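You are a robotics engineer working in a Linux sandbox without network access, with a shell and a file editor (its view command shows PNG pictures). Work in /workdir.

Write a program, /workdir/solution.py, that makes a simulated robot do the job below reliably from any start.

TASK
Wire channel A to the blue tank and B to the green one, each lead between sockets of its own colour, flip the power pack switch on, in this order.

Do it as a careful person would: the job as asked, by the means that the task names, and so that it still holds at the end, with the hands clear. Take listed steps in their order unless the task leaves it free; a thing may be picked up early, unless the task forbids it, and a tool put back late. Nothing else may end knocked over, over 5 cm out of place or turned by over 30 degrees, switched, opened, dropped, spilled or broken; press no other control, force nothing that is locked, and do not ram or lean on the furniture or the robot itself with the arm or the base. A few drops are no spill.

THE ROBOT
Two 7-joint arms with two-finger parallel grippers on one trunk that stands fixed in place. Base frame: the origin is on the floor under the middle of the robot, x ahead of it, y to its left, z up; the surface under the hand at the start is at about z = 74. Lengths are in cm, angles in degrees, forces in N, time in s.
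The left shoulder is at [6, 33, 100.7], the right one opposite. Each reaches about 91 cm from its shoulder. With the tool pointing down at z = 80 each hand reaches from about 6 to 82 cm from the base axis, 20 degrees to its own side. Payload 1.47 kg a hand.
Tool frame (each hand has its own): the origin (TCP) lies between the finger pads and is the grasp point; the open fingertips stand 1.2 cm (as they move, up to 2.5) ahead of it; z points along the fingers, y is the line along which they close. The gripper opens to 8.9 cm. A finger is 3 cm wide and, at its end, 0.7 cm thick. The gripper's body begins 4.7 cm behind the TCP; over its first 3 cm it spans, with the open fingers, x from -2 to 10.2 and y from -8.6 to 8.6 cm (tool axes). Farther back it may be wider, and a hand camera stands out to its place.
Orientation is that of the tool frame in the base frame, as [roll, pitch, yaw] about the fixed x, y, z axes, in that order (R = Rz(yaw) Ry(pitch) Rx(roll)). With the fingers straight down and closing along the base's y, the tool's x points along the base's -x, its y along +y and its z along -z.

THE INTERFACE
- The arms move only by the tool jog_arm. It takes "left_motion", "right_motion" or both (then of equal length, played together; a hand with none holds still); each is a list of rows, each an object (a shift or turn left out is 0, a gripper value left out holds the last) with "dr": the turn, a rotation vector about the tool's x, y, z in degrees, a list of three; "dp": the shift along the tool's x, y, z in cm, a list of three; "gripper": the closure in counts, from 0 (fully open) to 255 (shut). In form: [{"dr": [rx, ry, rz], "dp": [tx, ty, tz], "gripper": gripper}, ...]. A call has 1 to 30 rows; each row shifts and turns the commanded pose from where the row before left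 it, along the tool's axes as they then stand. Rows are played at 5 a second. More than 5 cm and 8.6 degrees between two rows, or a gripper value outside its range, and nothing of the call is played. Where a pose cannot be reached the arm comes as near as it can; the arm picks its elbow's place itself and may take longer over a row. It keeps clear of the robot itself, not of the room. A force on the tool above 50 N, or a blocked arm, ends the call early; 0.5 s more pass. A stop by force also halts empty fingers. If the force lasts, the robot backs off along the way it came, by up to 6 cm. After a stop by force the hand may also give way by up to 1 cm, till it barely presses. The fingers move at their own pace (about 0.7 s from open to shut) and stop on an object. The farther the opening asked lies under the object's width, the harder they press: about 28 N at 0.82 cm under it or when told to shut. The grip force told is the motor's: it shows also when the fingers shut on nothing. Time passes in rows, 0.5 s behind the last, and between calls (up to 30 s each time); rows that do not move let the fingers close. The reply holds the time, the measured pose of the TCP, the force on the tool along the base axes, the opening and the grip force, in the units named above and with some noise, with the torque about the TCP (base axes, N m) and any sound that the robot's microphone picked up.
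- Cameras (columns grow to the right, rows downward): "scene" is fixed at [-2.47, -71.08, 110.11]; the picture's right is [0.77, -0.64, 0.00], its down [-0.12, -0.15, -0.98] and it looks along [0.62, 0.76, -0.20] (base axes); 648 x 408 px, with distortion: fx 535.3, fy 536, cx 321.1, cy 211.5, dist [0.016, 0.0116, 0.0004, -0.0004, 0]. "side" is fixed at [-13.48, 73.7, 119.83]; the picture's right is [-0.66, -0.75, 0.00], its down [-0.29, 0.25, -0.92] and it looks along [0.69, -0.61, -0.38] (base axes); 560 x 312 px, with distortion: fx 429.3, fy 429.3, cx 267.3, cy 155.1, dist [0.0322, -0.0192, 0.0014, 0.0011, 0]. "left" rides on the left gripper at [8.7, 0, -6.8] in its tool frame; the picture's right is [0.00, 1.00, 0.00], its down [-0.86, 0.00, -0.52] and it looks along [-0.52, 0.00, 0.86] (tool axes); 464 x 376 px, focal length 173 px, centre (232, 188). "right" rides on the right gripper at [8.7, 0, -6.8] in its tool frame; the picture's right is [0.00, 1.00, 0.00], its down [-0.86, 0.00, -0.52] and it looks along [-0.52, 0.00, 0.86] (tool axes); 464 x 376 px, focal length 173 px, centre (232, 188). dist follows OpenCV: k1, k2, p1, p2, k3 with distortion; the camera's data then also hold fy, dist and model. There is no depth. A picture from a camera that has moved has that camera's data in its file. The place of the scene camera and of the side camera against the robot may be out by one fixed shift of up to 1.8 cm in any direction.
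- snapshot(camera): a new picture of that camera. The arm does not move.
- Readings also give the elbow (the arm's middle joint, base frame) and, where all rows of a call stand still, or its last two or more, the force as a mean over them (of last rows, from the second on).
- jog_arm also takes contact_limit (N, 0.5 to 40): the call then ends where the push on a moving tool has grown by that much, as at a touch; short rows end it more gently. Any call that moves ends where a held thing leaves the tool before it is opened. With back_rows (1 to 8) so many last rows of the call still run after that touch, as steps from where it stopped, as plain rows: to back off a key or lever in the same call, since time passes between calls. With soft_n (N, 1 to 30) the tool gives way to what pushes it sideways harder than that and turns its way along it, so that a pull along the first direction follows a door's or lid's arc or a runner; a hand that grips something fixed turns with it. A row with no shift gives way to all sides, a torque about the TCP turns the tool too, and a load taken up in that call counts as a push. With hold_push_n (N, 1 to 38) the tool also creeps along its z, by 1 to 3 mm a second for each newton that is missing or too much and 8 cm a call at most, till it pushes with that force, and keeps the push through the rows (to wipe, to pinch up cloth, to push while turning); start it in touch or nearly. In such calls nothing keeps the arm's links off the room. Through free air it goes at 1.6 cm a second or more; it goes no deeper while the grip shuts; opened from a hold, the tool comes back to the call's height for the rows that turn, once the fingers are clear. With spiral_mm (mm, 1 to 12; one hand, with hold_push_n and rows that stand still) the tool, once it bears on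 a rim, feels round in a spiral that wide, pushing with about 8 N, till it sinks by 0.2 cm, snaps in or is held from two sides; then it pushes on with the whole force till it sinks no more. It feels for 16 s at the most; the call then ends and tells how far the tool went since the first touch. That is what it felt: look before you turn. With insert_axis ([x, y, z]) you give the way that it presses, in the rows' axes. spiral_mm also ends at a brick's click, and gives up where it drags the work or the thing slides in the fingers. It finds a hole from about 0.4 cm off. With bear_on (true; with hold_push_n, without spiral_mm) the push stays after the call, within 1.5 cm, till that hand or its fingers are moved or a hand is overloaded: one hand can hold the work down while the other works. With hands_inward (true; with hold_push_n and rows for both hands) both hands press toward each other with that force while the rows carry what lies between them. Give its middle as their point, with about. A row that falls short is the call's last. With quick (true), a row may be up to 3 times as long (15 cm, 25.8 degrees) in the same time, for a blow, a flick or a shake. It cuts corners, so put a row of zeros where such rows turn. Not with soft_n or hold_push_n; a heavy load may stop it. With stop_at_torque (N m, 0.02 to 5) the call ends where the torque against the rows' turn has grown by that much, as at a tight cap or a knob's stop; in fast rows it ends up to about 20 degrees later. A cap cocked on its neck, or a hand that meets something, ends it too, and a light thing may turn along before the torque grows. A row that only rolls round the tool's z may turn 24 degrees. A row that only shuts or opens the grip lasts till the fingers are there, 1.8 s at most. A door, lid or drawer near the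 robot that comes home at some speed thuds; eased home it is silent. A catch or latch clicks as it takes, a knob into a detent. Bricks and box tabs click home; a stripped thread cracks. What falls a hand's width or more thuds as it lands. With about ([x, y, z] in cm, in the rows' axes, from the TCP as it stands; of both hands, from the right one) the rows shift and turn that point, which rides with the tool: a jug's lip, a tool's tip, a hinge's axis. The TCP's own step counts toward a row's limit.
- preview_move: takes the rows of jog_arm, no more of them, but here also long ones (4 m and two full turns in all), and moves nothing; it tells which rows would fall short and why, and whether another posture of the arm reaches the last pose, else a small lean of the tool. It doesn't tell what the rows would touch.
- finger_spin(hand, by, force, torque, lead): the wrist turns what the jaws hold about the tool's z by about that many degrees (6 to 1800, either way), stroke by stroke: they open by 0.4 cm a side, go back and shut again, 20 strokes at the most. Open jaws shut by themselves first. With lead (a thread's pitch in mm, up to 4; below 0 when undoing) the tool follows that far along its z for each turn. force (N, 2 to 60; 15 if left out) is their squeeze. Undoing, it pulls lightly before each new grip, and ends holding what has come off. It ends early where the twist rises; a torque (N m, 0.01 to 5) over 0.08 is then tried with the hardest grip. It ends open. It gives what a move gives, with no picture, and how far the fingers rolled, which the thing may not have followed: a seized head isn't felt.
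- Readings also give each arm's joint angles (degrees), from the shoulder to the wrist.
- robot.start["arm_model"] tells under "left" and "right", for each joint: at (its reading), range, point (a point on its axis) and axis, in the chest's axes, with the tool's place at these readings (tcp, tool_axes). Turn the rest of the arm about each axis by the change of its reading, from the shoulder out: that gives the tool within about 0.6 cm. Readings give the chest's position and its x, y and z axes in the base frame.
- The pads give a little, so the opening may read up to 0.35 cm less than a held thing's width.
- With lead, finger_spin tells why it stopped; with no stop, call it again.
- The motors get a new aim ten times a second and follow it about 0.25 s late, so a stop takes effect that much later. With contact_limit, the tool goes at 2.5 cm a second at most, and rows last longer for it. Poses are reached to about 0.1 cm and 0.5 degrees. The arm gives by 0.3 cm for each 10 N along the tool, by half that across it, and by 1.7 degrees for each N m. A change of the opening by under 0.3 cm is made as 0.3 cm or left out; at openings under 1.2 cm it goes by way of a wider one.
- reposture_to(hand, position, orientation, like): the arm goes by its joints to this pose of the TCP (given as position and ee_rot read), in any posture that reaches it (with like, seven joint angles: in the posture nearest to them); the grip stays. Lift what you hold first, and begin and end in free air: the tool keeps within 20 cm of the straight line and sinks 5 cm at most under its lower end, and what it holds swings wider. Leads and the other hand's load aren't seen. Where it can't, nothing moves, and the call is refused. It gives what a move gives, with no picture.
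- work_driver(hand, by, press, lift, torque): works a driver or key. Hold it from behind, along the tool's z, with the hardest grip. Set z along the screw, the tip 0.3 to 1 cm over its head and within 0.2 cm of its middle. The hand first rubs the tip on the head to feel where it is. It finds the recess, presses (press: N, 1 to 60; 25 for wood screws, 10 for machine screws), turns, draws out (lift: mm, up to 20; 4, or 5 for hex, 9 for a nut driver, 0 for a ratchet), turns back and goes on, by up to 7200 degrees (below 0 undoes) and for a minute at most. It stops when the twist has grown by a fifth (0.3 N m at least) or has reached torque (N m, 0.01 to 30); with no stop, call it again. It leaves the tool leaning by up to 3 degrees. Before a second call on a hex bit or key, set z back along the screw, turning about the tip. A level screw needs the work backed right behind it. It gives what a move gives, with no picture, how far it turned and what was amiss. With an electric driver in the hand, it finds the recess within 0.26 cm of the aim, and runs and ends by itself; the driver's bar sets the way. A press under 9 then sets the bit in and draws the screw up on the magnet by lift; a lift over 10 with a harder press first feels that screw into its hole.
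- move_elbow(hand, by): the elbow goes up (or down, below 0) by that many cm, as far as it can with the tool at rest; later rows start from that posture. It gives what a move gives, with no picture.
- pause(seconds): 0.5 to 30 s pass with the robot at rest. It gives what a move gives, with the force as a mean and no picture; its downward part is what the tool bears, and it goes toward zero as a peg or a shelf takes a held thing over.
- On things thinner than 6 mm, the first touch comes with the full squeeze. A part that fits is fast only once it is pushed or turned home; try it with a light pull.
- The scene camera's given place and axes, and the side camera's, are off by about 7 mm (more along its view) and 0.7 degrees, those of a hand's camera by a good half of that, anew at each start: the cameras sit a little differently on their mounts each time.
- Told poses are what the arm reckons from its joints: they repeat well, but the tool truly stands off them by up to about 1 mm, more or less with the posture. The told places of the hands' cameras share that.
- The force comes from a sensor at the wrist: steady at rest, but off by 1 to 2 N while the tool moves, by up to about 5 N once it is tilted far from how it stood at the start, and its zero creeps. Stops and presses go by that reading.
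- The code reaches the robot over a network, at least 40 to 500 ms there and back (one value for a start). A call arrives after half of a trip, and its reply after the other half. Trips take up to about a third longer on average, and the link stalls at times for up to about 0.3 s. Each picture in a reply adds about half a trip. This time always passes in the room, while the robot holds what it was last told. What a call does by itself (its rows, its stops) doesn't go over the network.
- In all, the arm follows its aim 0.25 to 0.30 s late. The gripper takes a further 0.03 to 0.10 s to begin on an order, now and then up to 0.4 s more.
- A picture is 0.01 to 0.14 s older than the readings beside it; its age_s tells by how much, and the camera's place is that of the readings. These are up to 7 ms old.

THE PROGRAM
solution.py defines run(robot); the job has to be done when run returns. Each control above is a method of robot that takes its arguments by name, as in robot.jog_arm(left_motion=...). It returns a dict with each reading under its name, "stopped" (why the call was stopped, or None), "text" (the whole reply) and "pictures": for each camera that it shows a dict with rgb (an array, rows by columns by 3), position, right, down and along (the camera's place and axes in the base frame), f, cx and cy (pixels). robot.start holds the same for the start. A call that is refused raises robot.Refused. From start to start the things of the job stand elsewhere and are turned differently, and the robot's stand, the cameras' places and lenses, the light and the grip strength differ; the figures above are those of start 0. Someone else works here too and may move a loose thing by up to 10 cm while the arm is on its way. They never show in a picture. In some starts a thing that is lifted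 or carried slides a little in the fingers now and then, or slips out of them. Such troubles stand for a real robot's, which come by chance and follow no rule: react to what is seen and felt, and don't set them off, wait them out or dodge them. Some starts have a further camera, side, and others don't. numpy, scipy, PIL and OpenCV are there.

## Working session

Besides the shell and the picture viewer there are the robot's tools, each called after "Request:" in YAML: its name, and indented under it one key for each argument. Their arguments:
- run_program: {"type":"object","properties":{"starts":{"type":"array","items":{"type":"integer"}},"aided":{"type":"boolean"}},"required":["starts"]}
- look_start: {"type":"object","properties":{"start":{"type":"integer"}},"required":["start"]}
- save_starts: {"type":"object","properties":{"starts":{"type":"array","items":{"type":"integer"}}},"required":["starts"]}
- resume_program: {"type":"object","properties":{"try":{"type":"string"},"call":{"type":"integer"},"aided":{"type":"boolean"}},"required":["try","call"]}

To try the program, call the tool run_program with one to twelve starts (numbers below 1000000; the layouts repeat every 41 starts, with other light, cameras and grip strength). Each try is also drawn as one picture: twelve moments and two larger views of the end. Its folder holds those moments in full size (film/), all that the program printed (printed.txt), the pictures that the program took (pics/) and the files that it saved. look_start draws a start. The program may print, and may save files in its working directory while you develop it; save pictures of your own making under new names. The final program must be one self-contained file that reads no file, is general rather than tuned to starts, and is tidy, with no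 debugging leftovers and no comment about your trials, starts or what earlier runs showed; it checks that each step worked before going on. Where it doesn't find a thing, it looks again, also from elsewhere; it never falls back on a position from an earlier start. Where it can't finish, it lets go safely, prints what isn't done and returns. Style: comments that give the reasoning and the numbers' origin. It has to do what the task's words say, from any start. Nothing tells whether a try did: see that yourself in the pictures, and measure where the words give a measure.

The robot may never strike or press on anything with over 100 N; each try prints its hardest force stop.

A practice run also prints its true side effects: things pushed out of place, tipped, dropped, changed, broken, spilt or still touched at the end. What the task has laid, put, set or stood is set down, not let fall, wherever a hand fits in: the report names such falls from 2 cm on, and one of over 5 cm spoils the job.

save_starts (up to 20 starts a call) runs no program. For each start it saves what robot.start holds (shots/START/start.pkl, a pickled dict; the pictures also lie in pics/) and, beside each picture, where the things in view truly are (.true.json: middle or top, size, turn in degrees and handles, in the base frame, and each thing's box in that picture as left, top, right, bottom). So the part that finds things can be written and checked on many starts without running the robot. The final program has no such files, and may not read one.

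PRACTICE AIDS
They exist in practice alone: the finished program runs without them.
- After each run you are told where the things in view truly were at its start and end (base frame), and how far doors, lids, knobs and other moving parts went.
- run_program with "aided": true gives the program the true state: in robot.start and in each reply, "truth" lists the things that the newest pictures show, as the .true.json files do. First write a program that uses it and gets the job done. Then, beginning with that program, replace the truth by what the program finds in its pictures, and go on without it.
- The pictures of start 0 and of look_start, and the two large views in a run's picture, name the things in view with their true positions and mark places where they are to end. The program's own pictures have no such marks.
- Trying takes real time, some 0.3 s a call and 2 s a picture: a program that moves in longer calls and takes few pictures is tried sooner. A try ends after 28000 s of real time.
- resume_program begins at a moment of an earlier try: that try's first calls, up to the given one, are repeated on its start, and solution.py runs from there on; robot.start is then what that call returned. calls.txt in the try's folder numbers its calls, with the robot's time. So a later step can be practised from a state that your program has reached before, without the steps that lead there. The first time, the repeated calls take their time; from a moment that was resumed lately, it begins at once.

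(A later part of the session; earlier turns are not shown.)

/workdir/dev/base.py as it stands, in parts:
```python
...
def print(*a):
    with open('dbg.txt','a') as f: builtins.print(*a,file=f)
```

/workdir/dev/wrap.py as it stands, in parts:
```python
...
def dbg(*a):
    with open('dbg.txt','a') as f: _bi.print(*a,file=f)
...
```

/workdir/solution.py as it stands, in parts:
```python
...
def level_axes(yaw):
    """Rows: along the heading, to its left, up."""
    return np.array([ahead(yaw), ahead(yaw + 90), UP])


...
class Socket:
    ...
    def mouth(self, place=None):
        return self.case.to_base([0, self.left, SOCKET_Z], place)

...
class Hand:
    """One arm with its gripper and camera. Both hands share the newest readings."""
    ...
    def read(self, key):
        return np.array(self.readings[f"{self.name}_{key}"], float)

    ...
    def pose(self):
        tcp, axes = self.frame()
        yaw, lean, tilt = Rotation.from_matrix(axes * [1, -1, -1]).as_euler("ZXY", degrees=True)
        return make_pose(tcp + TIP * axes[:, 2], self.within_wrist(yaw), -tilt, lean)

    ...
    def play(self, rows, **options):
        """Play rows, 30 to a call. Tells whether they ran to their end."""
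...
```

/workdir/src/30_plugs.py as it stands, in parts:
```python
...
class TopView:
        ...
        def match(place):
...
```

Request:
run_program:
  starts: [8,10,0,1,2,3,6,13]
  aided: true

```text
start 8: the program ran to its end; ended at 451 s after 288 calls; force stops 0; side effects: none; picture: runs/017_start8/film.png
truly, at the start (base frame, cm): red lead middle [50.1, 26.7, 74.2]; red plug middle [41.0, 13.7, 74.6], turned 66.0 degrees; red plug middle [45.5, 11.5, 74.6], turned 67.0 degrees; black lead middle [55.5, 14.4, 74.2]; black plug middle [51.7, -1.0, 74.6], turned 89.0 degrees; black plug middle [56.7, -1.4, 74.6], turned 83.0 degrees; black lead middle [44.3, -30.4, 74.2]; black plug middle [39.7, -15.2, 74.6], turned 105.0 degrees; black plug middle [44.7, -14.6, 74.6], turned 91.0 degrees; red lead middle [58.0, -28.7, 74.2]; red plug middle [51.4, -14.3, 74.6], turned 110.0 degrees; red plug middle [56.3, -12.9, 74.6], turned 105.0 degrees; power pack switch middle [66.6, -0.1, 83.4], turned to -12.0 degrees (shut -12.0, open 12.0)
truly, at the end (base frame, cm): red lead middle [50.2, 11.7, 76.1]; red plug middle [64.9, 19.7, 78.8], turned 108.0 degrees; red plug middle [62.7, 2.4, 78.8], turned 111.0 degrees; black lead middle [58.7, 22.8, 76.0]; black plug middle [63.8, 31.7, 78.8], turned 120.0 degrees; black plug middle [62.2, 6.5, 78.8], turned 115.0 degrees; black lead middle [50.0, -14.7, 75.2]; black plug middle [68.5, -15.1, 78.7], turned 5.0 degrees; black plug middle [54.6, -9.4, 74.6], turned 136.0 degrees; red lead middle [49.9, -15.3, 75.7]; red plug middle [62.0, -25.2, 78.8], turned 25.0 degrees; red plug middle [63.9, -7.6, 78.8], turned 11.0 degrees; power pack switch middle [66.6, -0.1, 83.4], turned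 to -12.0 degrees (shut -12.0, open 12.0)
truly, parts that move: power pack switch turns from -12 (shut) to 12 (open) degrees: -12 at the start, -12 to -12 on the way, -12 at the end
Done: finding the things
Done: wiring channel A to the blue tank
Stopped: the black plug would not go home at green. Not done: wiring channel B to the green tank, switching the power pack on

start 10: the program ran to its end; ended at 370 s after 254 calls; force stops 0; side effects: none; picture: runs/017_start10/film.png
truly, at the start (base frame, cm): red lead middle [36.9, 26.0, 74.2]; red plug middle [37.2, 10.1, 74.6], turned 102.0 degrees; red plug middle [42.2, 11.0, 74.6], turned 103.0 degrees; black lead middle [48.0, 13.1, 74.2]; black plug middle [43.4, -2.1, 74.6], turned 86.0 degrees; black plug middle [48.3, -2.8, 74.6], turned 80.0 degrees; black lead middle [31.5, -25.5, 73.4]; black plug middle [36.0, -10.3, 74.6], turned -48.0 degrees; black plug middle [40.5, -12.5, 74.6], turned -20.0 degrees; red lead middle [44.8, -30.2, 74.2]; red plug middle [48.5, -14.8, 74.6], turned 73.0 degrees; red plug middle [53.1, -16.7, 74.6], turned 67.0 degrees; power pack switch middle [62.8, -5.4, 83.4], turned to -12.0 degrees (shut -12.0, open 12.0); blue blotting tank middle [64.8, 21.7, 79.3], turned -79.0 degrees
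truly, at the end (base frame, cm): red lead middle [45.5, 5.2, 76.1]; red plug middle [59.4, 14.3, 78.8], turned 168.0 degrees; red plug middle [58.9, -3.0, 78.8], turned 172.0 degrees; black lead middle [50.6, 17.5, 76.3]; black plug middle [56.8, 26.0, 78.8], turned 114.0 degrees; black plug middle [58.3, 1.2, 78.8], turned 143.0 degrees; black lead middle [49.8, -19.0, 76.0]; black plug middle [67.1, -23.2, 78.8], turned 47.0 degrees; black plug middle [59.7, -8.7, 78.8], turned 67.0 degrees; red lead middle [52.3, -24.1, 75.9]; red plug middle [66.2, -35.2, 78.8], turned 10.0 degrees; red plug middle [60.3, -12.9, 78.8], turned 43.0 degrees; power pack switch middle [62.9, -5.3, 83.4], turned to 12.0 degrees (shut -12.0, open 12.0); blue blotting tank middle [65.2, 21.7, 79.3], turned -77.0 degrees
truly, parts that move: power pack switch turns from -12 (shut) to 12 (open) degrees: -12 at the start, -12 to 12 on the way, 12 at the end
Done: finding the things
Done: wiring channel A to the blue tank
Done: wiring channel B to the green tank
Done: switching the power pack on

start 0: the program ran to its end; ended at 648 s after 407 calls; force stops 0; side effects: none; picture: runs/017_start0/film.png
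truly, at the start (base frame, cm): red lead middle [28.2, 33.0, 74.0]; red plug middle [32.8, 17.8, 74.6], turned 139.0 degrees; red plug middle [37.3, 20.0, 74.6], turned -163.0 degrees; black lead middle [48.1, 28.9, 74.2]; black plug middle [49.1, 13.7, 74.6], turned 93.0 degrees; black plug middle [54.1, 13.9, 74.6], turned 106.0 degrees; black lead middle [38.5, -5.2, 74.2]; black plug middle [35.0, 9.7, 74.6], turned 113.0 degrees; black plug middle [39.9, 10.9, 74.6], turned 99.0 degrees; red lead middle [43.9, -24.3, 74.2]; red plug middle [44.3, -8.5, 74.6], turned 84.0 degrees; red plug middle [49.3, -9.4, 74.6], turned 79.0 degrees; power pack switch middle [63.2, 5.7, 83.4], turned to -12.0 degrees (shut -12.0, open 12.0); blue blotting tank middle [58.9, 31.2, 79.3], turned -88.0 degrees
truly, at the end (base frame, cm): red lead middle [44.1, 13.7, 76.2]; red plug middle [55.1, 24.7, 78.8], turned -96.0 degrees; red plug middle [59.4, 8.2, 78.8], turned -155.0 degrees; black lead middle [45.1, 22.8, 76.2]; black plug middle [54.0, 36.7, 78.8], turned -126.0 degrees; black plug middle [58.9, 12.4, 78.8], turned -109.0 degrees; black lead middle [52.2, -10.2, 76.1]; black plug middle [68.4, -12.5, 78.8], turned 59.0 degrees; black plug middle [60.0, 2.4, 78.8], turned 0.0 degrees; red lead middle [52.2, -15.6, 76.2]; red plug middle [68.0, -24.5, 78.8], turned 25.0 degrees; red plug middle [60.5, -1.8, 78.8], turned 70.0 degrees; power pack switch middle [63.3, 5.7, 83.4], turned to 12.0 degrees (shut -12.0, open 12.0); blue blotting tank middle [61.8, 31.4, 79.3], turned -84.0 degrees
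truly, parts that move: power pack switch turns from -12 (shut) to 12 (open) degrees: -12 at the start, -12 to 12 on the way, 12 at the end
Done: finding the things
Done: wiring channel A to the blue tank
Done: wiring channel B to the green tank
Done: switching the power pack on

start 1: the program ran to its end; ended at 460 s after 285 calls; force stops 0; side effects: none; picture: runs/017_start1/film.png
truly, at the start (base frame, cm): red lead middle [47.1, 15.5, 74.2]; red plug middle [40.3, 1.2, 74.6], turned 74.0 degrees; red plug middle [45.1, -0.3, 74.6], turned 88.0 degrees; black lead middle [54.4, 27.0, 74.3]; black plug middle [45.3, 14.0, 74.6], turned -114.0 degrees; black plug middle [49.9, 11.8, 74.6], turned 62.0 degrees; black lead middle [30.4, -35.3, 74.2]; black plug middle [32.4, -19.5, 74.6], turned 54.0 degrees; black plug middle [37.2, -20.9, 74.6], turned 68.0 degrees; red lead middle [44.9, -32.2, 74.2]; red plug middle [46.7, -16.4, 74.6], turned 79.0 degrees; red plug middle [51.6, -17.8, 74.6], turned 74.0 degrees; power pack switch middle [58.5, -0.2, 83.4], turned to -12.0 degrees (shut -12.0, open 12.0)
truly, at the end (base frame, cm): red lead middle [46.0, 14.3, 76.2]; red plug middle [61.7, 18.7, 78.8], turned -179.0 degrees; red plug middle [54.7, 2.3, 78.8], turned 151.0 degrees; black lead middle [45.3, 19.4, 76.2]; black plug middle [60.4, 30.7, 78.8], turned 132.0 degrees; black plug middle [54.2, 6.5, 78.8], turned 142.0 degrees; black lead middle [44.0, -8.7, 75.7]; black plug middle [63.7, -19.0, 78.8], turned -48.0 degrees; black plug middle [40.3, -18.5, 74.6], turned 32.0 degrees; red lead middle [44.4, -16.4, 76.0]; red plug middle [57.5, -29.3, 78.8], turned 10.0 degrees; red plug middle [55.8, -7.6, 78.8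], turned -19.0 degrees; power pack switch middle [58.5, -0.2, 83.4], turned to -12.0 degrees (shut -12.0, open 12.0); green blotting tank middle [66.8, -27.9, 79.3], turned -121.0 degrees; blue blotting tank middle [68.3, 25.5, 79.3], turned -83.0 degrees
truly, parts that move: power pack switch turns from -12 (shut) to 12 (open) degrees: -12 at the start, -12 to -12 on the way, -12 at the end
Done: finding the things
Done: wiring channel A to the blue tank
Stopped: a black plug was not found again. Not done: wiring channel B to the green tank, switching the power pack on

start 2: the program ran to its end; ended at 595 s after 404 calls; force stops 0; side effects: none; picture: runs/017_start2/film.png
truly, at the start (base frame, cm): red lead middle [46.2, 42.3, 74.2]; red plug middle [34.6, 31.5, 74.6], turned 51.0 degrees; red plug middle [38.6, 28.4, 74.6], turned 63.0 degrees; black lead middle [33.5, 32.8, 74.4]; black plug middle [40.1, 18.6, 74.6], turned 137.0 degrees; black plug middle [44.1, 21.6, 74.6], turned -155.0 degrees; black lead middle [29.5, -18.4, 74.3]; black plug middle [29.0, -2.7, 74.6], turned -99.0 degrees; black plug middle [33.6, -3.0, 74.6], turned -103.0 degrees; red lead middle [31.6, -7.4, 74.3]; red plug middle [38.6, 6.6, 74.6], turned 3.0 degrees; red plug middle [42.8, 4.1, 74.6], turned 15.0 degrees; power pack switch middle [60.3, 10.9, 83.4], turned to -12.0 degrees (shut -12.0, open 12.0); blue blotting tank middle [63.5, 35.5, 79.3], turned -91.0 degrees
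truly, at the end (base frame, cm): red lead middle [42.7, 21.8, 75.9]; red plug middle [56.2, 29.6, 78.8], turned 157.0 degrees; red plug middle [56.6, 13.4, 78.8], turned 113.0 degrees; black lead middle [46.6, 31.1, 76.0]; black plug middle [56.3, 41.6, 78.8], turned 92.0 degrees; black plug middle [56.1, 17.6, 78.8], turned 109.0 degrees; black lead middle [46.2, -4.6, 76.2]; black plug middle [60.7, -9.4, 78.8], turned -73.0 degrees; black plug middle [57.2, 7.6, 78.8], turned -65.0 degrees; red lead middle [46.1, -8.4, 76.1]; red plug middle [58.6, -21.2, 78.8], turned 53.0 degrees; red plug middle [57.7, 3.4, 78.8], turned 59.0 degrees; power pack switch middle [60.5, 10.9, 83.4], turned to 12.0 degrees (shut -12.0, open 12.0); blue blotting tank middle [63.5, 35.5, 79.3], turned -91.0 degrees
truly, parts that move: power pack switch turns from -12 (shut) to 12 (open) degrees: -12 at the start, -12 to 12 on the way, 12 at the end
Done: finding the things
Done: wiring channel A to the blue tank
Done: wiring channel B to the green tank
Done: switching the power pack on

start 3: the program ran to its end; ended at 563 s after 391 calls; force stops 0; side effects: none; picture: runs/017_start3/film.png
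truly, at the start (base frame, cm): red lead middle [39.4, 34.2, 74.3]; red plug middle [36.7, 18.5, 74.6], turned 82.0 degrees; red plug middle [41.7, 18.5, 74.6], turned -90.0 degrees; black lead middle [44.8, 22.4, 74.2]; black plug middle [34.8, 10.1, 74.6], turned 88.0 degrees; black plug middle [39.1, 7.6, 74.6], turned 62.0 degrees; black lead middle [32.2, -34.8, 74.3]; black plug middle [26.1, -21.2, 74.6], turned 72.0 degrees; black plug middle [31.6, -18.0, 74.6], turned -81.0 degrees; red lead middle [36.5, -23.2, 74.3]; red plug middle [38.9, -7.3, 74.6], turned 31.0 degrees; red plug middle [43.6, -9.2, 74.6], turned 31.0 degrees; power pack switch middle [53.0, -0.4, 83.4], turned to -12.0 degrees (shut -12.0, open 12.0); green blotting tank middle [56.5, -26.8, 79.3], turned -87.0 degrees; power pack middle [59.6, -1.4, 78.6], turned -98.0 degrees; blue blotting tank middle [66.5, 24.2, 79.3], turned -95.0 degrees
truly, at the end (base frame, cm): red lead middle [43.2, 16.9, 76.0]; red plug middle [58.8, 18.9, 78.8], turned 161.0 degrees; red plug middle [50.0, 2.9, 78.8], turned 109.0 degrees; black lead middle [44.1, 22.4, 76.1]; black plug middle [60.0, 30.9, 78.8], turned 169.0 degrees; black plug middle [50.6, 7.1, 78.8], turned 138.0 degrees; black lead middle [35.7, -29.4, 75.1]; black plug middle [46.4, -21.4, 78.7], turned 29.0 degrees; black plug middle [26.6, -16.8, 74.6], turned -38.0 degrees; red lead middle [38.9, -21.3, 76.1]; red plug middle [48.8, -33.2, 78.8], turned -58.0 degrees; red plug middle [48.6, -7.0, 78.8], turned 62.0 degrees; power pack switch middle [53.1, -0.4, 83.4], turned to -12.0 degrees (shut -12.0, open 12.0); green blotting tank middle [55.1, -26.2, 79.3], turned -82.0 degrees; blue blotting tank middle [66.6, 24.2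, 79.3], turned -95.0 degrees
truly, parts that move: power pack switch turns from -12 (shut) to 12 (open) degrees: -12 at the start, -12 to -12 on the way, -12 at the end
Done: finding the things
Done: wiring channel A to the blue tank
Stopped: the black plug would not go home at green. Not done: wiring channel B to the green tank, switching the power pack on

start 6: the program ran to its end; ended at 525 s after 314 calls; force stops 0; side effects: none; picture: runs/017_start6/film.png
truly, at the start (base frame, cm): red lead middle [42.8, 31.3, 74.2]; red plug middle [40.2, 15.6, 74.6], turned 91.0 degrees; red plug middle [45.2, 15.6, 74.6], turned 93.0 degrees; black lead middle [64.2, 27.3, 74.2]; black plug middle [52.4, 16.7, 74.6], turned 53.0 degrees; black plug middle [56.3, 13.6, 74.6], turned 44.0 degrees; black lead middle [50.1, -15.0, 74.2]; black plug middle [41.7, -1.5, 74.6], turned 120.0 degrees; black plug middle [46.4, 0.4, 74.6], turned 106.0 degrees; red lead middle [62.3, -18.5, 74.2]; red plug middle [56.0, -4.0, 74.6], turned 109.0 degrees; red plug middle [60.9, -2.7, 74.6], turned 104.0 degrees; power pack switch middle [68.4, 10.6, 83.4], turned to -12.0 degrees (shut -12.0, open 12.0); blue blotting tank middle [68.5, 36.9, 79.3], turned -78.0 degrees
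truly, at the end (base frame, cm): red lead middle [49.9, 20.2, 76.1]; red plug middle [62.9, 29.4, 78.8], turned 178.0 degrees; red plug middle [64.8, 13.4, 78.8], turned 172.0 degrees; black lead middle [61.8, 31.5, 75.3]; black plug middle [60.3, 41.1, 78.8], turned -80.0 degrees; black plug middle [64.6, 17.5, 78.8], turned 93.0 degrees; black lead middle [56.6, -4.9, 76.2]; black plug middle [73.0, -8.4, 78.8], turned 37.0 degrees; black plug middle [65.0, 7.6, 78.8], turned -63.0 degrees; red lead middle [58.3, -10.9, 76.2]; red plug middle [74.0, -20.4, 78.8], turned -34.0 degrees; red plug middle [65.2, 3.4, 78.8], turned 66.0 degrees; power pack switch middle [68.5, 10.6, 83.4], turned to 12.0 degrees (shut -12.0, open 12.0); blue blotting tank middle [68.7, 36.9, 79.3], turned -77.0 degrees
truly, parts that move: power pack switch turns from -12 (shut) to 12 (open) degrees: -12 at the start, -12 to 12 on the way, 12 at the end
Done: finding the things
Done: wiring channel A to the blue tank
Done: wiring channel B to the green tank
Done: switching the power pack on

start 13: the program ran to its end; ended at 436 s after 271 calls; force stops 0; side effects: none; picture: runs/017_start13/film.png
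truly, at the start (base frame, cm): red lead middle [47.3, 32.0, 74.2]; red plug middle [36.7, 20.2, 74.6], turned 59.0 degrees; red plug middle [40.9, 17.5, 74.6], turned 60.0 degrees; black lead middle [62.6, 19.4, 78.4]; black plug middle [53.8, 8.3, 74.6], turned -170.0 degrees; black plug middle [58.2, 5.9, 74.6], turned 37.0 degrees; black lead middle [38.7, -20.7, 74.2]; black plug middle [39.0, -4.8, 74.6], turned 87.0 degrees; black plug middle [43.9, -5.7, 74.6], turned 74.0 degrees; red lead middle [55.5, -24.9, 74.2]; red plug middle [54.4, -9.1, 74.6], turned 90.0 degrees; red plug middle [59.3, -9.5, 74.6], turned 85.0 degrees; power pack switch middle [67.7, 4.6, 83.4], turned to -12.0 degrees (shut -12.0, open 12.0)
truly, at the end (base frame, cm): red lead middle [50.0, 15.9, 76.1]; red plug middle [63.4, 24.6, 78.8], turned 135.0 degrees; red plug middle [64.4, 7.8, 78.8], turned 122.0 degrees; black lead middle [61.5, 30.1, 81.9]; black plug middle [61.1, 36.4, 78.8], turned 162.0 degrees; black plug middle [64.7, 12.0, 78.8], turned 113.0 degrees; black lead middle [54.0, -8.8, 76.1]; black plug middle [70.1, -15.4, 78.8], turned -31.0 degrees; black plug middle [63.9, 2.0, 78.8], turned -18.0 degrees; red lead middle [54.4, -15.4, 76.0]; red plug middle [68.6, -27.3, 78.8], turned 1.0 degrees; red plug middle [63.6, -2.2, 78.8], turned 57.0 degrees; power pack switch middle [67.8, 4.6, 83.4], turned to 12.0 degrees (shut -12.0, open 12.0); blue blotting tank middle [69.4, 31.9, 79.3], turned -79.0 degrees
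truly, parts that move: power pack switch turns from -12 (shut) to 12 (open) degrees: -12 at the start, -12 to 12 on the way, 12 at the end
Done: finding the things
Done: wiring channel A to the blue tank
Done: wiring channel B to the green tank
Done: switching the power pack on
```

```bash
cd /workdir; python dev/sum.py 017
```

```text
017_start0 t 648/1047 
 #11 blue black: T s-0.06 [p4.3 d1.62 F18,-0,5 g27.7 ok] 
 #37 A black: t(l0,t0,z74.2) set_down#48 T s-0.16 [p6.0 d1.55 F19,4,4 g28.0 ok] 
 #79 blue red: T s0.14 [p5.1 d1.83 F15,-3,0 g27.5] set_down#93 T s0.04 [p7.3 d1.97 F13,-3,1 g27.6] [p7.3 d4.03 F9,-2,-5 g27.9 ok] 
 #148 A red: <#158 take/nudge/nudge stopped in row 7 (left> t(l0,t-0,z74.1) set_down#159 T s0.06 [p3.1 d1.58 F23,2,7 g28.2 ok] 
 #195 green red: T s0.10 [p6.2 d1.66 F22,-2,8 g28.4 ok] 
 #222 B red: T s0.12 [p3.0 d1.62 F20,-4,6 g27.5 ok] 
 #249 green black: T s0.08 [p6.2 d1.75 F17,0,2 g28.2] set_down#263 T s-0.24 [p5.4 d1.95 F15,-0,1 g28.2] set_down#298 T s-0.06 [p4.3 d2.05 F12,-0,2 g27.2 ok] 
 #346 B black: t(l0,t-0,z74.2) set_down#357 T s0.00 [p3.8 d1.59 F22,-6,6 g28.7 ok] 5.7   6.   84.28  6.3   0.   25.  ] F [-0.7 -0.2  3.6] click
   Done: switching the power pack on
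017_start1 t 460/786 
 #11 blue black: t(l0,t-0,z74.3) set_down#21 T s0.02 [p4.8 d1.66 F20,1,8 g27.9 ok] 
 #51 A black: t(l0,t20,z74.9) set_down#62 T s0.00 [p5.4 d1.59 F19,5,5 g27.6 ok] 
 #93 blue red: T s0.08 [p4.4 d1.82 F16,2,4 g27.7 ok] 
 #121 A red: T s0.06 [p3.2 d1.55 F18,7,6 g27.6 ok] 
 #154 green red: T s0.02 [p3.0 d1.63 F19,-5,6 g27.9 ok] 
 #180 B red: T s0.06 [p5.9 d1.63 F22,-1,7 g27.7 ok] 
 #208 green black: t(l0,t-0,z74.2) set_down#219 T s-0.08 [p3.0 d1.65 F16,-4,4 g27.7 ok] 
 #249 B black: T <#261 aim/carry stopped in row 5 (righ> set_down#261 <#262 set_down/carry stopped in row 2 (righ> <#263 set_down stopped in row 2 (righ>
   Stopped: a black plug was not found again. Not done: wiring channel B to the green tank, switching the power pack on
017_start10 t 370/592 
 #11 blue black: T s-0.12 [p3.0 d1.63 F21,1,8 g28.1 ok] 
 #37 A black: T s-0.04 [p3.9 d1.61 F20,7,6 g28.3 ok] 
 #65 blue red: T s0.14 [p2.6 d2.15 F7,-0,1 g27.4 ok] 
 #92 A red: T s0.06 [p7.1 d1.64 F18,8,4 g28.3 ok] 
 #126 green red: T s0.10 [p5.0 d1.77 F19,-1,6 g27.9 ok] 
 #153 B red: T s0.12 [p3.0 d1.64 F22,-2,6 g28.1 ok] 
 #181 green black: T s-0.14 [p4.0 d1.89 F20,-1,7 g28.0 ok] 
 #208 B black: T s0.02 [p2.2 d1.67 F19,-3,5 g27.8 ok] 5.22 -5.08 84.21  7.99  0.18 25.3 ] F [ 0.3 -0.2  2.5] click
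   Done: switching the power pack on
017_start13 t 436/695 
 #11 blue black: T s0.08 [p4.6 d1.89 F17,1,3 g27.9 ok] 
 #38 A black: t(l0,t-0,z74.2) set_down#49 T s-0.02 [p5.5 d1.63 F24,2,8 g28.0 ok] 
 #80 blue red: T s0.12 [p2.6 d1.71 F19,2,6 g28.2 ok] 
 #107 A red: T s0.14 [p3.6 d1.75 F20,4,3 g27.9 ok] 
 #140 green red: T s0.08 [p4.2 d1.72 F20,-1,6 g28.3 ok] 
 #166 B red: T s0.10 [p4.0 d1.68 F20,-6,5 g27.9 ok] 
 #194 green black: T s0.04 [p4.8 d1.86 F18,-2,6 g27.5 ok] 
 #222 B black: T s0.10 [p3.2 d1.69 F20,-6,5 g27.8 ok] 0.2   4.36 84.19 -4.5   0.   25.3 ] F [-0.3  0.3  6.3] click
   Done: switching the power pack on
017_start2 t 595/1140 
 #11 blue black: T s-0.22 [p3.9 d1.61 F20,-0,7 g28.5 ok] 
 #37 A black: T s-0.14 [p5.7 d1.57 F24,2,7 g27.7 ok] 
 #65 blue red: t(l0,t0,z74.4) set_down#76 T s0.10 [p5.7 d0.43 F14,0,4 g28.1] [p5.7 d0.45 F15,-1,5 g28.4] miss miss [p5.7 d0.46 F15,1,4 g27.5] miss miss set_down#93 <#147 set_down/carry stopped in row 8 (left> <#148 set_down stopped in row 1 (left> T s0.12 [p5.7 d1.63 F20,-1,7 g28.2 ok] 
 #178 A red: t(l0,t-0,z74.5) set_down#191 <#192 set_down/carry stopped in row 3 (left> <#193 set_down stopped in row 2 (left> <#205 take/nudge/nudge stopped in row 7 (left> t(l-0,t-0,z74.7) set_down#206 <#207 set_down/carry stopped in row 3 (left> t(l-0,t-0,z74.5) set_down#221 <#222 set_down/carry stopped in row 3 (left> <#223 set_down stopped in row 2 (left> t(l0,t0,z74.6) set_down#236 T s0.12 [p3.9 d1.62 F19,5,5 g28.4 ok] 
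 #273 green red: T s0.10 [p4.3 d1.67 F19,-2,6 g28.0 ok] 
 #300 B red: T s0.08 [p5.3 d1.58 F22,-4,5 g27.8 ok] 
 #329 green black: T s0.00 [p3.8 d1.65 F19,-4,7 g27.8 ok] 
 #357 B black: T s0.00 [p3.3 d1.64 F21,-5,6 g27.8 ok] 2.94 11.09 84.22  6.36 -0.09 25.1 ] F [ 0.  -0.5  4.5] click
   Done: switching the power pack on
017_start3 t 563/928 
 #19 blue red: T s0.06 [p2.2 d1.67 F20,0,5 g27.7 ok] 
 #45 A red: t(l0,t-0,z74.1) set_down#56 T s0.10 [p5.1 d1.65 F20,4,8 g27.8 ok] 
 #87 blue black: T s0.06 [p4.1 d1.77 F18,-0,4 g27.6 ok] 
 #115 A black: <#125 take/nudge/nudge stopped in row 7 (left> t(l-0,t-0,z74.4) set_down#126 T s0.02 [p3.3 d1.70 F19,2,6 g28.5 ok] 
 #162 green red: T s0.08 [p3.5 d1.67 F19,-1,6 g28.0 ok] 
 #188 B red: T s0.12 [p3.8 d1.66 F19,-3,4 g27.7 ok] 
 #215 green black: T s0.06 [p4.9 d1.69 F17,4,3 g27.6] set_down#229 <#248 set_down/carry stopped in row 2 (righ> <#249 set_down stopped in row 1 (righ> t(l0,t20,z74.6) set_down#262 <#263 set_down/carry stopped in row 1 (righ> t(l0,t20,z74.6) set_down#277 <#278 set_down/carry stopped in row 1 (righ> t(l-0,t20,z74.6) set_down#292 <#293 set_down/carry stopped in row 1 (righ> t(l0,t20,z74.6) set_down#307 <#308 set_down/carry stopped in row 1 (righ> t(l0,t20,z74.7) set_down#322 <#323 set_down/carry stopped in row 1 (righ> t(l0,t20,z74.6) set_down#337 <#338 set_down/carry stopped in row 1 (righ> t(l0,t20,z74.5) set_down#352 <#353 set_down/carry stopped in row 1 (righ> t(l0,t20,z74.6) set_down#367 <#368 set_down/carry stopped in row 1 (righ> t(l0,t20,z74.6) set_down#382 <#383 set_down/carry stopped in row 1 (righ>
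   Stopped: the black plug would not go home at green. Not done: wiring channel B to the green tank, switching the power pack on
017_start6 t 525/813 
 #11 blue black: T s0.10 [p5.0 d1.70 F20,1,7 g27.9 ok] 
 #38 A black: T s0.08 [p5.0 d1.66 F21,4,6 g28.6 ok] 
 #66 blue red: T s0.08 [p5.4 d1.79 F16,1,4 g28.1 ok] 
 #94 A red: T s0.04 [p5.7 d1.64 F23,6,7 g28.0 ok] 
 #128 green red: T s0.04 [p6.8 d1.62 F20,-3,3 g27.9] set_down#141 T align- set_down#174 find_case_again#177 T s0.12 [p3.7 d2.09 F12,-0,2 g28.0 ok] 
 #208 B red: T s0.08 [p4.9 d1.64 F21,-6,5 g27.9 ok] 
 #236 green black: T s0.10 [p5.7 d3.07 F11,3,-0 g27.7 ok] 
 #267 B black: T s0.10 [p3.1 d1.69 F18,-4,4 g27.5 ok] 0.83 10.79 84.2   2.79  0.18 25.2 ] F [ 0.  -1.   2.9] click
   Done: switching the power pack on
017_start8 t 450/682 
 #15 blue black: T s0.02 [p3.8 d1.64 F19,1,5 g27.8 ok] 
 #41 A black: T s-0.04 [p5.0 d1.61 F23,3,6 g27.5 ok] 
 #69 blue red: T s0.06 [p2.5 d1.69 F18,2,5 g27.9 ok] 
 #96 A red: T s0.00 [p4.6 d1.62 F17,6,4 g27.6 ok] 
 #130 green red: T s0.08 [p2.2 d1.55 F21,-5,7 g28.4 ok] 
 #156 B red: T s0.06 [p3.7 d1.64 F23,-3,7 g28.1 ok] 
 #183 green black: T s0.16 [p6.0 d1.60 F16,-1,1 g28.2] [p6.0 d1.93 F16,0,1 g27.9] set_down#197 <#217 set_down/carry stopped in row 2 (righ> <#218 set_down stopped in row 1 (righ> drag_out#223 <#227 take/drag_out stopped in row 3 (righ> take- drag_out#230 <#234 take/drag_out stopped in row 3 (righ> take- drag_out#237 <#241 take/drag_out stopped in row 3 (righ> take- drag_out#244 <#248 take/drag_out stopped in row 3 (righ> take- drag_out#251 <#255 take/drag_out stopped in row 3 (righ> take- drag_out#258 <#262 take/drag_out stopped in row 3 (righ> take- drag_out#265 <#269 take/drag_out stopped in row 3 (righ> take- drag_out#272 <#276 take/drag_out stopped in row 3 (righ>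 take- drag_out#279 <#283 take/drag_out stopped in row 3 (righ> take-
   Stopped: the black plug would not go home at green. Not done: wiring channel B to the green tank, switching the power pack on
```

```bash
cd /workdir && cat > dev/seg.py <<'EOF'
import sys,re
run,a,b=sys.argv[1],int(sys.argv[2]),int(sys.argv[3]);n=0;w=int(sys.argv[4]) if len(sys.argv)>4 else 170
for l in open('/workdir/runs/%s/dbg.txt'%run):
    m=re.match(r'(?:#|  \.)(\d+)',l)
    if m:n=int(m.group(1))
    if a<=n<=b: print(re.sub(r' +',' ',re.sub(r'\(\w+ hand\): the force on the tool changed.*','force',l.rstrip()))[:w])
EOF
python dev/seg.py 017_start0 98 111; python dev/seg.py 017_start0 134 143; echo; python dev/seg.py 017_start8 202 216; echo;  python dev/seg.py 017_start3 235 247; echo; python dev/seg.py 017_start6 147 158
```

```text
 .98 pin [ 0.3 -0.03 -0.02] F [-1.3 -0.8 -0.1] [ 1.6 0. 10. ] g 28.1
 .99 pin [ 0.39 -0.01 -0.03] F [-4.8 -0.6 1.4] [ 1.6 -0.1 9.9] g 27.9
 .100 pin [ 0.43 -0.01 -0.03] F [-6.3 -0.4 0.2] [ 1.6 -0.1 9.6] g 27.5
 .101 pin [ 0.75 -0.01 -0.02] F [-5.1 0. -0.6] [ 1.7 -0. 9.7] g 27.9
 .102 pin [ 1.83 -0.18 -0.24] F [-15.4 -2.8 0.1] [ 1.6 -0.2 8.4] g 27.5
 .103 pin [ 1.85 -0.18 -0.22] F [-2.4 -2.4 -3.1] [ 1.6 -0.1 8.9] g 28.3
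 .104 pin [ 1.86 -0.18 -0.2 ] F [-2.2 -1.3 -1.5] [1.6 0. 9.1] g 28.0
 .105 pin [ 2.75 -0.3 -0.32] F [-10.5 -3. -3.3] [ 1.9 -0.2 8.7] g 28.1
 .106 pin [ 2.75 -0.29 -0.31] F [-3.4 -2.4 -3.4] [ 1.9 -0.1 9. ] g 27.4
 .107 pin [ 2.75 -0.29 -0.31] F [-0.3 -2.5 -5.2] [ 2. -0.2 9.2] g 28.3
 .108 pin [ 3.95 -0.25 -0.44] F [-7.4 -2.8 -7.3] [ 2.3 -0.2 8.7] g 28.4
 .109 pin [ 4.01 -0.22 -0.42] F [-3.4 -1.2 -6. ] [ 2.4 -0.1 9. ] g 27.4
 .110 pin [ 4.01 -0.22 -0.41] F [-1.2 0. -5.8] [ 2.4 -0.1 9.2] g 27.5
 .111 pin [-0.52 -0.35 -0.22] F [ 0.1 0.1 -0.6] [ 1.7 -0. 10. ] g 27.8
== insert -> False
>> set_down [<red [32.61 18.26] -64> <grip [ 32.51 18.45 74.35 -63.6 0. 10. ] 3.0 True [0.4 0. 2.31]>]
== free_spot [<red [32.61 18.26] -64> [49.03 24.64 78.33 1.7 -0. 10. ] 1.70] -> [39. 29.64 74.6 ]
== plan_route [<grip [ 32.51 18.45 74.35 -63.6 0. 10. ] 3.0 True [0.4 0. 2.31]> [49.03 24.64 78.33 1.7 -0. 10. ] [36. 29.55 79.3 1.7 0. 10. ]] -> [[49.03 24.64 79.3 1.7 -
 .134 pin [0.31 0. 0.06] F [-5.5 -0.2 3.9] [ 1.7 0.3 10. ] g 27.8
 .135 pin [0.41 0.01 0.04] F [-7.7 0.8 3.3] [1.8 0.3 9.7] g 28.1
 .136 pin [ 0.61 -0.02 0.05] F [-7.3 0.9 1.4] [1.8 0.3 9.6] g 27.9
 .137 pin [ 1.97 -0.21 -0.15] F [-13.1 -2.8 0.7] [1.8 0. 8.8] g 27.6
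 .138 pin [ 1.97 -0.22 -0.13] F [-1.7 -2.6 -4.1] [1.8 0.1 9.2] g 28.1
 .139 pin [ 1.97 -0.21 -0.14] F [-0.7 -2.3 -5.2] [1.9 0.1 9.2] g 27.9
 .140 pin [ 2.98 -0.19 -0.3 ] F [-9. -3.7 -5.8] [2.2 0. 8.6] g 27.6
 .141 pin [ 2.98 -0.19 -0.29] F [-3.1 -2.3 -6.5] [2.3 0.1 8.9] g 28.0
 .142 pin [ 2.98 -0.19 -0.28] F [-2.6 -1.6 -4.9] [2.3 0.1 9. ] g 27.2
 .143 pin [ 4.03 -0.22 -0.42] F [-9.4 -2.3 -4.8] [2.6 0. 8.3] g 27.9 snap

 .202 pin [ 0.27 0.03 -0.03] F [-3. 0.6 -0.5] [-37.3 30. 9.4] g 27.9
 .203 pin [ 0.38 0. -0.04] F [-4.8 -0.5 0.5] [-37.3 30. 9.4] g 27.9
 .204 pin [ 0.43 0. -0.04] F [-6.6 -0.9 1.3] [-37.2 30. 9.4] g 28.0
 .205 pin [ 0.49 0.02 -0.03] F [-8.1 -1.4 0.6] [-37.2 29.9 9.1] g 27.9
 .206 pin [ 0.82 0.02 -0.04] F [-6. -0.5 -0.4] [-37.2 29.9 9.1] g 28.3
 .207 pin [ 1.6 0.24 -0.06] F [-15.7 -1.4 0.8] [-37. 29.8 8.5] g 28.2
 .208 pin [ 1.6 0.24 -0.06] F [-8.5 1.8 -0.8] [-37. 30. 8.9] g 27.8
 .209 pin [ 1.6 0.23 -0.05] F [-4.6 3.5 -2. ] [-37. 30.1 9.1] g 27.8
 .210 pin [ 1.93 0.43 -0.09] F [-16.3 0.4 1.4] [-37. 29.8 8.4] g 27.9
 .211 pin [ 1.93 0.42 -0.09] F [-8.1 5.7 -1.1] [-37. 30.2 8.7] g 27.5
 .212 pin [ 1.94 0.42 -0.08] F [-4.8 4.9 -2. ] [-37. 30.2 9. ] g 28.3
 .213 pin [ 2.82 0.5 -0.22] F [-10.7 3.6 -1.7] [-37.2 30. 8.3] g 27.3
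 .214 pin [ 3. 0.45 -0.23] F [-5.2 5.5 -2.7] [-37.4 30.1 8.4] g 27.7
 .215 pin [ 3.01 0.44 -0.23] F [-3.6 4.7 -3. ] [-37.5 30. 8.6] g 28.0
 .216 pin [ 0.7 -0.31 -0.07] F [ 9.4 -1.3 -2.9] [-37.2 29.7 10.3] g 27.7
== insert -> False
>> set_down [<black [ 39.96 -15.9 ] 94> <grip [ 39.97 -16.17 74.35 93.78 -0.1 10.1 ] 3.0 True [0.47 0. 2.33]>]
== free_spot [<black [ 39.96 -15.9 ] 94> [ 68.32 -14.67 78.5 -37.18 29.7 10.26] -37.18] -> [50.5 -8.67 74.6 ]
== plan_route [<grip [ 39.97 -16.17 74.35 93.78 -0.1 10.1 ] 3.0 True [0.47 0. 2.33]> [ 68.32 -14.67 78.5 -37.18 29.7 10.26] [ 48.11 -6.86 79.3 -37.18 -0.1 10.1 ]] -> [[ 6

 .235 pin [ 0.45 -0.04 -0.11] F [-2.8 -0.5 -2.7] [ 2.9 -0.1 9.9] g 27.9
 .236 pin [ 0.54 -0.03 -0.13] F [-6.8 -0. 0.9] [ 3. -0.1 9.9] g 27.9
 .237 pin [ 0.77 -0.02 -0.12] F [-4.9 -0. -1.6] [ 3. -0.1 9.8] g 28.1
 .238 pin [ 1.69 0.21 -0.27] F [-16.9 3.7 2.8] [ 3.3 -0.1 8.6] g 27.6
 .239 pin [ 1.69 0.21 -0.25] F [-6.2 2.1 -0.3] [3.2 0. 8.9] g 27.5
 .240 pin [ 1.69 0.2 -0.22] F [-0.8 2.3 -2.8] [3.1 0. 9.4] g 27.4
 .241 pin [ 2.74 0.18 -0.25] F [-8.4 3.5 -0.6] [2.6 0.2 8.9] g 27.8
 .242 pin [ 2.75 0.17 -0.24] F [-4.5 2.1 -1.2] [2.5 0.2 9.1] g 27.6
 .243 pin [ 2.75 0.18 -0.23] F [-0. 3.3 -3.9] [2.5 0.3 9.4] g 28.2
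 .244 pin [ 4.02 0.08 -0.23] F [-8.4 1.1 -1. ] [2.1 0.1 9.2] g 27.7
 .245 pin [ 4.02 0.08 -0.23] F [-3.2 1.2 -3.6] [2.1 0.1 9.2] g 28.2
 .246 pin [ 4.03 0.09 -0.22] F [-2.5 0.5 -2.7] [2.1 0.2 9.3] g 27.6
 .247 pin [-0.05 0.08 -0.07] F [10.1 -2. -6.2] [ 3.7 0. 10.8] g 28.2
== insert -> False
>> set_down [<black [ 25.73 -21.87] 103> <grip [ 25.84 -22.04 74.39 102.8 0. 9.8 ] 2.0 True [ 0.28 -0. 2.33]>]
== free_spot [<black [ 25.73 -21.87] 103> [ 46.52 -21.17 78.45 3.7 0. 10.8 ] 3.70] -> [ 34. -14.17 74.6 ]
== plan_route [<grip [ 25.84 -22.04 74.39 102.8 0. 9.8 ] 2.0 True [ 0.28 -0. 2.33]> [ 46.52 -21.17 78.45 3.7 0. 10.8 ] [ 31.01 -14.36 79.3 3.7 0. 9.8 ]] -> [[ 46.52 -21.1

 .147 pin [ 0.41 0.03 -0.03] F [-3. -0.8 0.6] [ 2.8 -0.1 9.8] g 27.6
 .148 pin [ 0.48 0.03 -0.03] F [-5.1 -0.6 0.7] [ 2.8 -0.1 9.6] g 28.0
 .149 pin [ 0.68 0.02 -0.04] F [-6.8 -1.1 1.1] [ 2.8 -0.2 9.6] g 28.0
 .150 pin [ 1.62 -0.1 -0.3 ] F [-19.7 -3.2 3.2] [ 3.6 -0.3 8.4] g 27.9
 .151 pin [ 1.62 -0.11 -0.29] F [-5.3 -1.9 -0.6] [ 3.6 -0.3 9.2] g 27.7
 .152 pin [ 1.63 -0.1 -0.28] F [-1.9 -1.5 -5.4] [ 3.6 -0.2 9.4] g 28.0
 .153 pin [ 2.61 -0.08 -0.37] F [-11.1 -2.2 -1.4] [ 4. -0.2 8.7] g 27.8
 .154 pin [ 2.62 -0.07 -0.36] F [-0. -0.3 -8.5] [ 4. -0.2 9.1] g 28.1
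 .155 pin [ 2.62 -0.08 -0.36] F [-3. 0.3 -6.8] [ 4. -0.2 9.2] g 28.2
 .156 pin [ 4.05 -0.09 -0.33] F [-6.4 0. -7.9] [ 4.1 -0.2 9.2] g 27.9
 .157 pin [ 4.05 -0.04 -0.35] F [-1.5 1.6 -9.2] [ 4.1 -0.1 9.4] g 27.9
 .158 pin [ 4.05 -0.04 -0.35] F [-3.2 2.1 -6.5] [ 4.1 -0.1 9.5] g 27.6
```

```bash
cd /workdir && cat > dev/e9.py <<'EOF'
def run(robot):
    R=dict(robot.start);robot.start['pictures']=robot.snapshot(camera=HN)['pictures'];h=Hand(robot,R,HN)
    frame=level_axes(h.pose()[3]);tip=np.array([.4,0,2.32])+3.2*np.array([.985,0,.174])
    t,a=h.frame();mouth=t+a@tip-D0*frame[0]
    def pin(): t,a=h.frame();return frame@(t+a@tip-mouth)
    def step(*ds,pitch=0):
        t,a=h.frame()
        if ds: h.play([{'dp':(np.array(d)@frame@a).tolist(),'dr':[0,pitch,0]} for d in ds],about=tip.tolist())
        t,a=h.frame();F=h.read('contact_force');load=frame@F;M=frame@(100*h.read('moment')-np.cross(a@tip,F))
        tr=robot.snapshot(camera='scene')['truth']+robot.snapshot(camera=HN)['truth']
        dbg('@',pin(),'F',load.round(1),'M',M.round(0),h.pose().round(2),R.get('heard'),h.read('opening'),sorted({(*t['centre'],t['tilt'],t['yaw']) for t in tr if 'tank' in t['name'] and abs(t['centre'][1]-mouth[1])<15 or ('plug' in t['name'] and np.linalg.norm(t['centre']-mouth)<4)}))
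        return load,M
    load,M=step()
    for push,extra in PLAN:
        load,M=step([max(1.7-pin()[0],.5)+.04*(push+load[0]),.02*load[1],.02*(load[2]+.5*load[0]-extra)])
        if R['heard']:break
EOF
(cat src/[0-4]*.py; echo "HN='left';D0=.75;PLAN=[(22,0),(26,3),(30,6)]"; cat dev/e9.py dev/wrap.py) > solution.py
```

```text
(no output)
```

Request:
resume_program:
  try: "017_start0"
  call: 101
  aided: true

```text
start 0: the program ran to its end; ended at 177 s after 12 calls; force stops 0; side effects: bl blue tank is still touched; bl red lead0 a is still touched; picture: runs/018_start0/film.png
truly, at the start (base frame, cm): red lead middle [28.2, 33.0, 74.0]; red plug middle [32.8, 17.8, 74.6], turned 139.0 degrees; red plug middle [37.3, 20.0, 74.6], turned -163.0 degrees; black lead middle [48.1, 28.9, 74.2]; black plug middle [49.1, 13.7, 74.6], turned 93.0 degrees; black plug middle [54.1, 13.9, 74.6], turned 106.0 degrees; black lead middle [38.5, -5.2, 74.2]; black plug middle [35.0, 9.7, 74.6], turned 113.0 degrees; black plug middle [39.9, 10.9, 74.6], turned 99.0 degrees; red lead middle [43.9, -24.3, 74.2]; red plug middle [44.3, -8.5, 74.6], turned 84.0 degrees; red plug middle [49.3, -9.4, 74.6], turned 79.0 degrees; power pack switch middle [63.2, 5.7, 83.4], turned to -12.0 degrees (shut -12.0, open 12.0); blue blotting tank middle [58.9, 31.2, 79.3], turned -88.0 degrees
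truly, at the end (base frame, cm): red lead middle [34.6, 28.0, 75.1]; red plug middle [53.3, 24.8, 78.7], turned -175.0 degrees; red plug middle [36.9, 19.3, 74.6], turned -152.0 degrees; black lead middle [45.0, 22.8, 76.1]; black plug middle [52.7, 36.7, 78.8], turned -130.0 degrees; black plug middle [58.9, 12.4, 78.8], turned -53.0 degrees; black lead middle [38.5, -5.2, 74.2]; black plug middle [35.0, 9.7, 74.6], turned 113.0 degrees; black plug middle [39.9, 10.9, 74.6], turned 99.0 degrees; red lead middle [43.9, -24.3, 74.2]; red plug middle [44.3, -8.5, 74.6], turned 84.0 degrees; red plug middle [49.3, -9.4, 74.6], turned 79.0 degrees; power pack switch middle [63.2, 5.7, 83.4], turned to -12.0 degrees (shut -12.0, open 12.0); blue blotting tank middle [60.5, 31.4, 79.3], turned -85.0 degrees; power pack middle [69.8, 6.4, 78.6], turned -84.0 degrees
truly, parts that move: power pack switch turns from -12 (shut) to 12 (open) degrees: -12 at the start, -12 to -12 on the way, -12 at the end
```

```bash
cd /workdir && grep '@' runs/018_start0/dbg.txt | tr -s ' '| cut -c1-250; (cat src/[0-4]*.py; echo "HN='right';D0=.68;PLAN=[(22,0),(26,3),(30,6)]"; cat dev/e9.py dev/wrap.py) > solution.py
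```

```text
@ [0.75 0. 0. ] F [-5.1 0.1 -0.6] M [-1. 1. 1.] [50.27 25.02 78.55 1.7 -0. 9.7 ] None 1.2 [(51.0, 25.0, 78.7, 92, -179.0), (59.0, 31.2, 79.3, 0, -89.0)]
@ [ 1.69 -0.1 -0.23] F [-19. -2.3 5.5] M [ 2. 22. 13.] [51.21 24.96 78.4 1.59 -0.1 8.4 ] 1.2 [(51.7, 25.0, 78.7, 93, 176.0), (59.3, 31.3, 79.3, 0, -87.0)]
@ [ 2.77 -0.23 -0.38] F [-12.3 -2.9 1.9] M [ 0. 31. 30.] [52.29 24.84 78.22 1.77 -0.2 8.8 ] 1.2 [(52.5, 24.9, 78.7, 93, -177.0), (52.5, 24.9, 78.7, 93, -176.0), (59.8, 31.3, 79.3, 0, -86.0)]
@ [ 3.98 -0.23 -0.65] F [-11.7 -2.7 -1.3] M [ 0. 3. 37.] [53.51 24.87 77.96 2.07 -0.2 8.7 ] 1.2 [(53.3, 24.8, 78.7, 92, -175.0), (53.3, 24.8, 78.7, 92, -174.0), (60.5, 31.4, 79.3, 0, -85.0)]
```

Request:
resume_program:
  try: "017_start6"
  call: 149
  aided: true

```text
start 6: the program ran to its end; ended at 254 s after 12 calls; force stops 0; side effects: bl red lead1 a is still touched; picture: runs/019_start6/film.png
truly, at the start (base frame, cm): red lead middle [42.8, 31.3, 74.2]; red plug middle [40.2, 15.6, 74.6], turned 91.0 degrees; red plug middle [45.2, 15.6, 74.6], turned 93.0 degrees; black lead middle [64.2, 27.3, 74.2]; black plug middle [52.4, 16.7, 74.6], turned 53.0 degrees; black plug middle [56.3, 13.6, 74.6], turned 44.0 degrees; black lead middle [50.1, -15.0, 74.2]; black plug middle [41.7, -1.5, 74.6], turned 120.0 degrees; black plug middle [46.4, 0.4, 74.6], turned 106.0 degrees; red lead middle [62.3, -18.5, 74.2]; red plug middle [56.0, -4.0, 74.6], turned 109.0 degrees; red plug middle [60.9, -2.7, 74.6], turned 104.0 degrees; power pack switch middle [68.4, 10.6, 83.4], turned to -12.0 degrees (shut -12.0, open 12.0); blue blotting tank middle [68.5, 36.9, 79.3], turned -78.0 degrees
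truly, at the end (base frame, cm): red lead middle [49.9, 20.2, 76.1]; red plug middle [62.9, 29.4, 78.8], turned 178.0 degrees; red plug middle [64.8, 13.4, 78.8], turned 172.0 degrees; black lead middle [61.8, 31.5, 75.3]; black plug middle [60.3, 41.1, 78.8], turned -81.0 degrees; black plug middle [64.6, 17.6, 78.8], turned 115.0 degrees; black lead middle [50.1, -15.0, 74.2]; black plug middle [41.7, -1.5, 74.6], turned 120.0 degrees; black plug middle [46.4, 0.4, 74.6], turned 106.0 degrees; red lead middle [63.1, -22.2, 75.0]; red plug middle [71.9, -20.8, 78.7], turned 8.0 degrees; red plug middle [60.9, -2.9, 74.6], turned 105.0 degrees; power pack switch middle [68.4, 10.6, 83.4], turned to -12.0 degrees (shut -12.0, open 12.0); green blotting tank middle [79.0, -13.8, 79.3], turned -82.0 degrees; power pack middle [75.0, 10.9, 78.6], turned -87.0 degrees; blue blotting tank middle [68.7, 36.9, 79.3], turned -77.0 degrees
truly, parts that move: power pack switch turns from -12 (shut) to 12 (open) degrees: -12 at the start, -12 to -12 on the way, -12 at the end
```

```bash
cd /workdir && grep '@' runs/019_start6/dbg.txt | tr -s ' '| cut -c1-250
```

```text
@ [0.68 0. 0. ] F [-6.8 -1.1 1.1] M [-3. -7. 2.] [ 69.25 -20.71 78.58 2.77 -0.2 9.6 ] None 1.2 [(69.9, -20.7, 78.8, 89, 163.0), (77.4, -14.0, 79.3, 0, -83.0)]
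@ [ 1.6 -0.11 -0.28] F [-23. -2.9 6.5] M [-4. 3. 51.] [ 70.17 -20.82 78.37 3.56 -0.3 8.5 ] 1.24 [(70.7, -20.9, 78.7, 92, 38.0), (70.7, -20.9, 78.7, 92, 39.0), (77.8, -14.0, 79.3, 0, -82.0)]
@ [ 2.51 -0.06 -0.48] F [-14.8 -1.5 2.5] M [-12. 16. 54.] [ 71.08 -20.75 78.17 3.86 -0.3 8.5 ] 1.24 [(71.3, -20.8, 78.7, 93, 18.0), (78.3, -13.9, 79.3, 0, -82.0)]
@ [ 3.64 -0.01 -0.72] F [-12.2 -1.4 -0.5] M [-9. -2. 57.] [ 72.2 -20.65 77.92 3.86 -0.3 8.6 ] 1.24 [(71.9, -20.8, 78.7, 93, 8.0), (79.0, -13.8, 79.3, 0, -82.0)]
```

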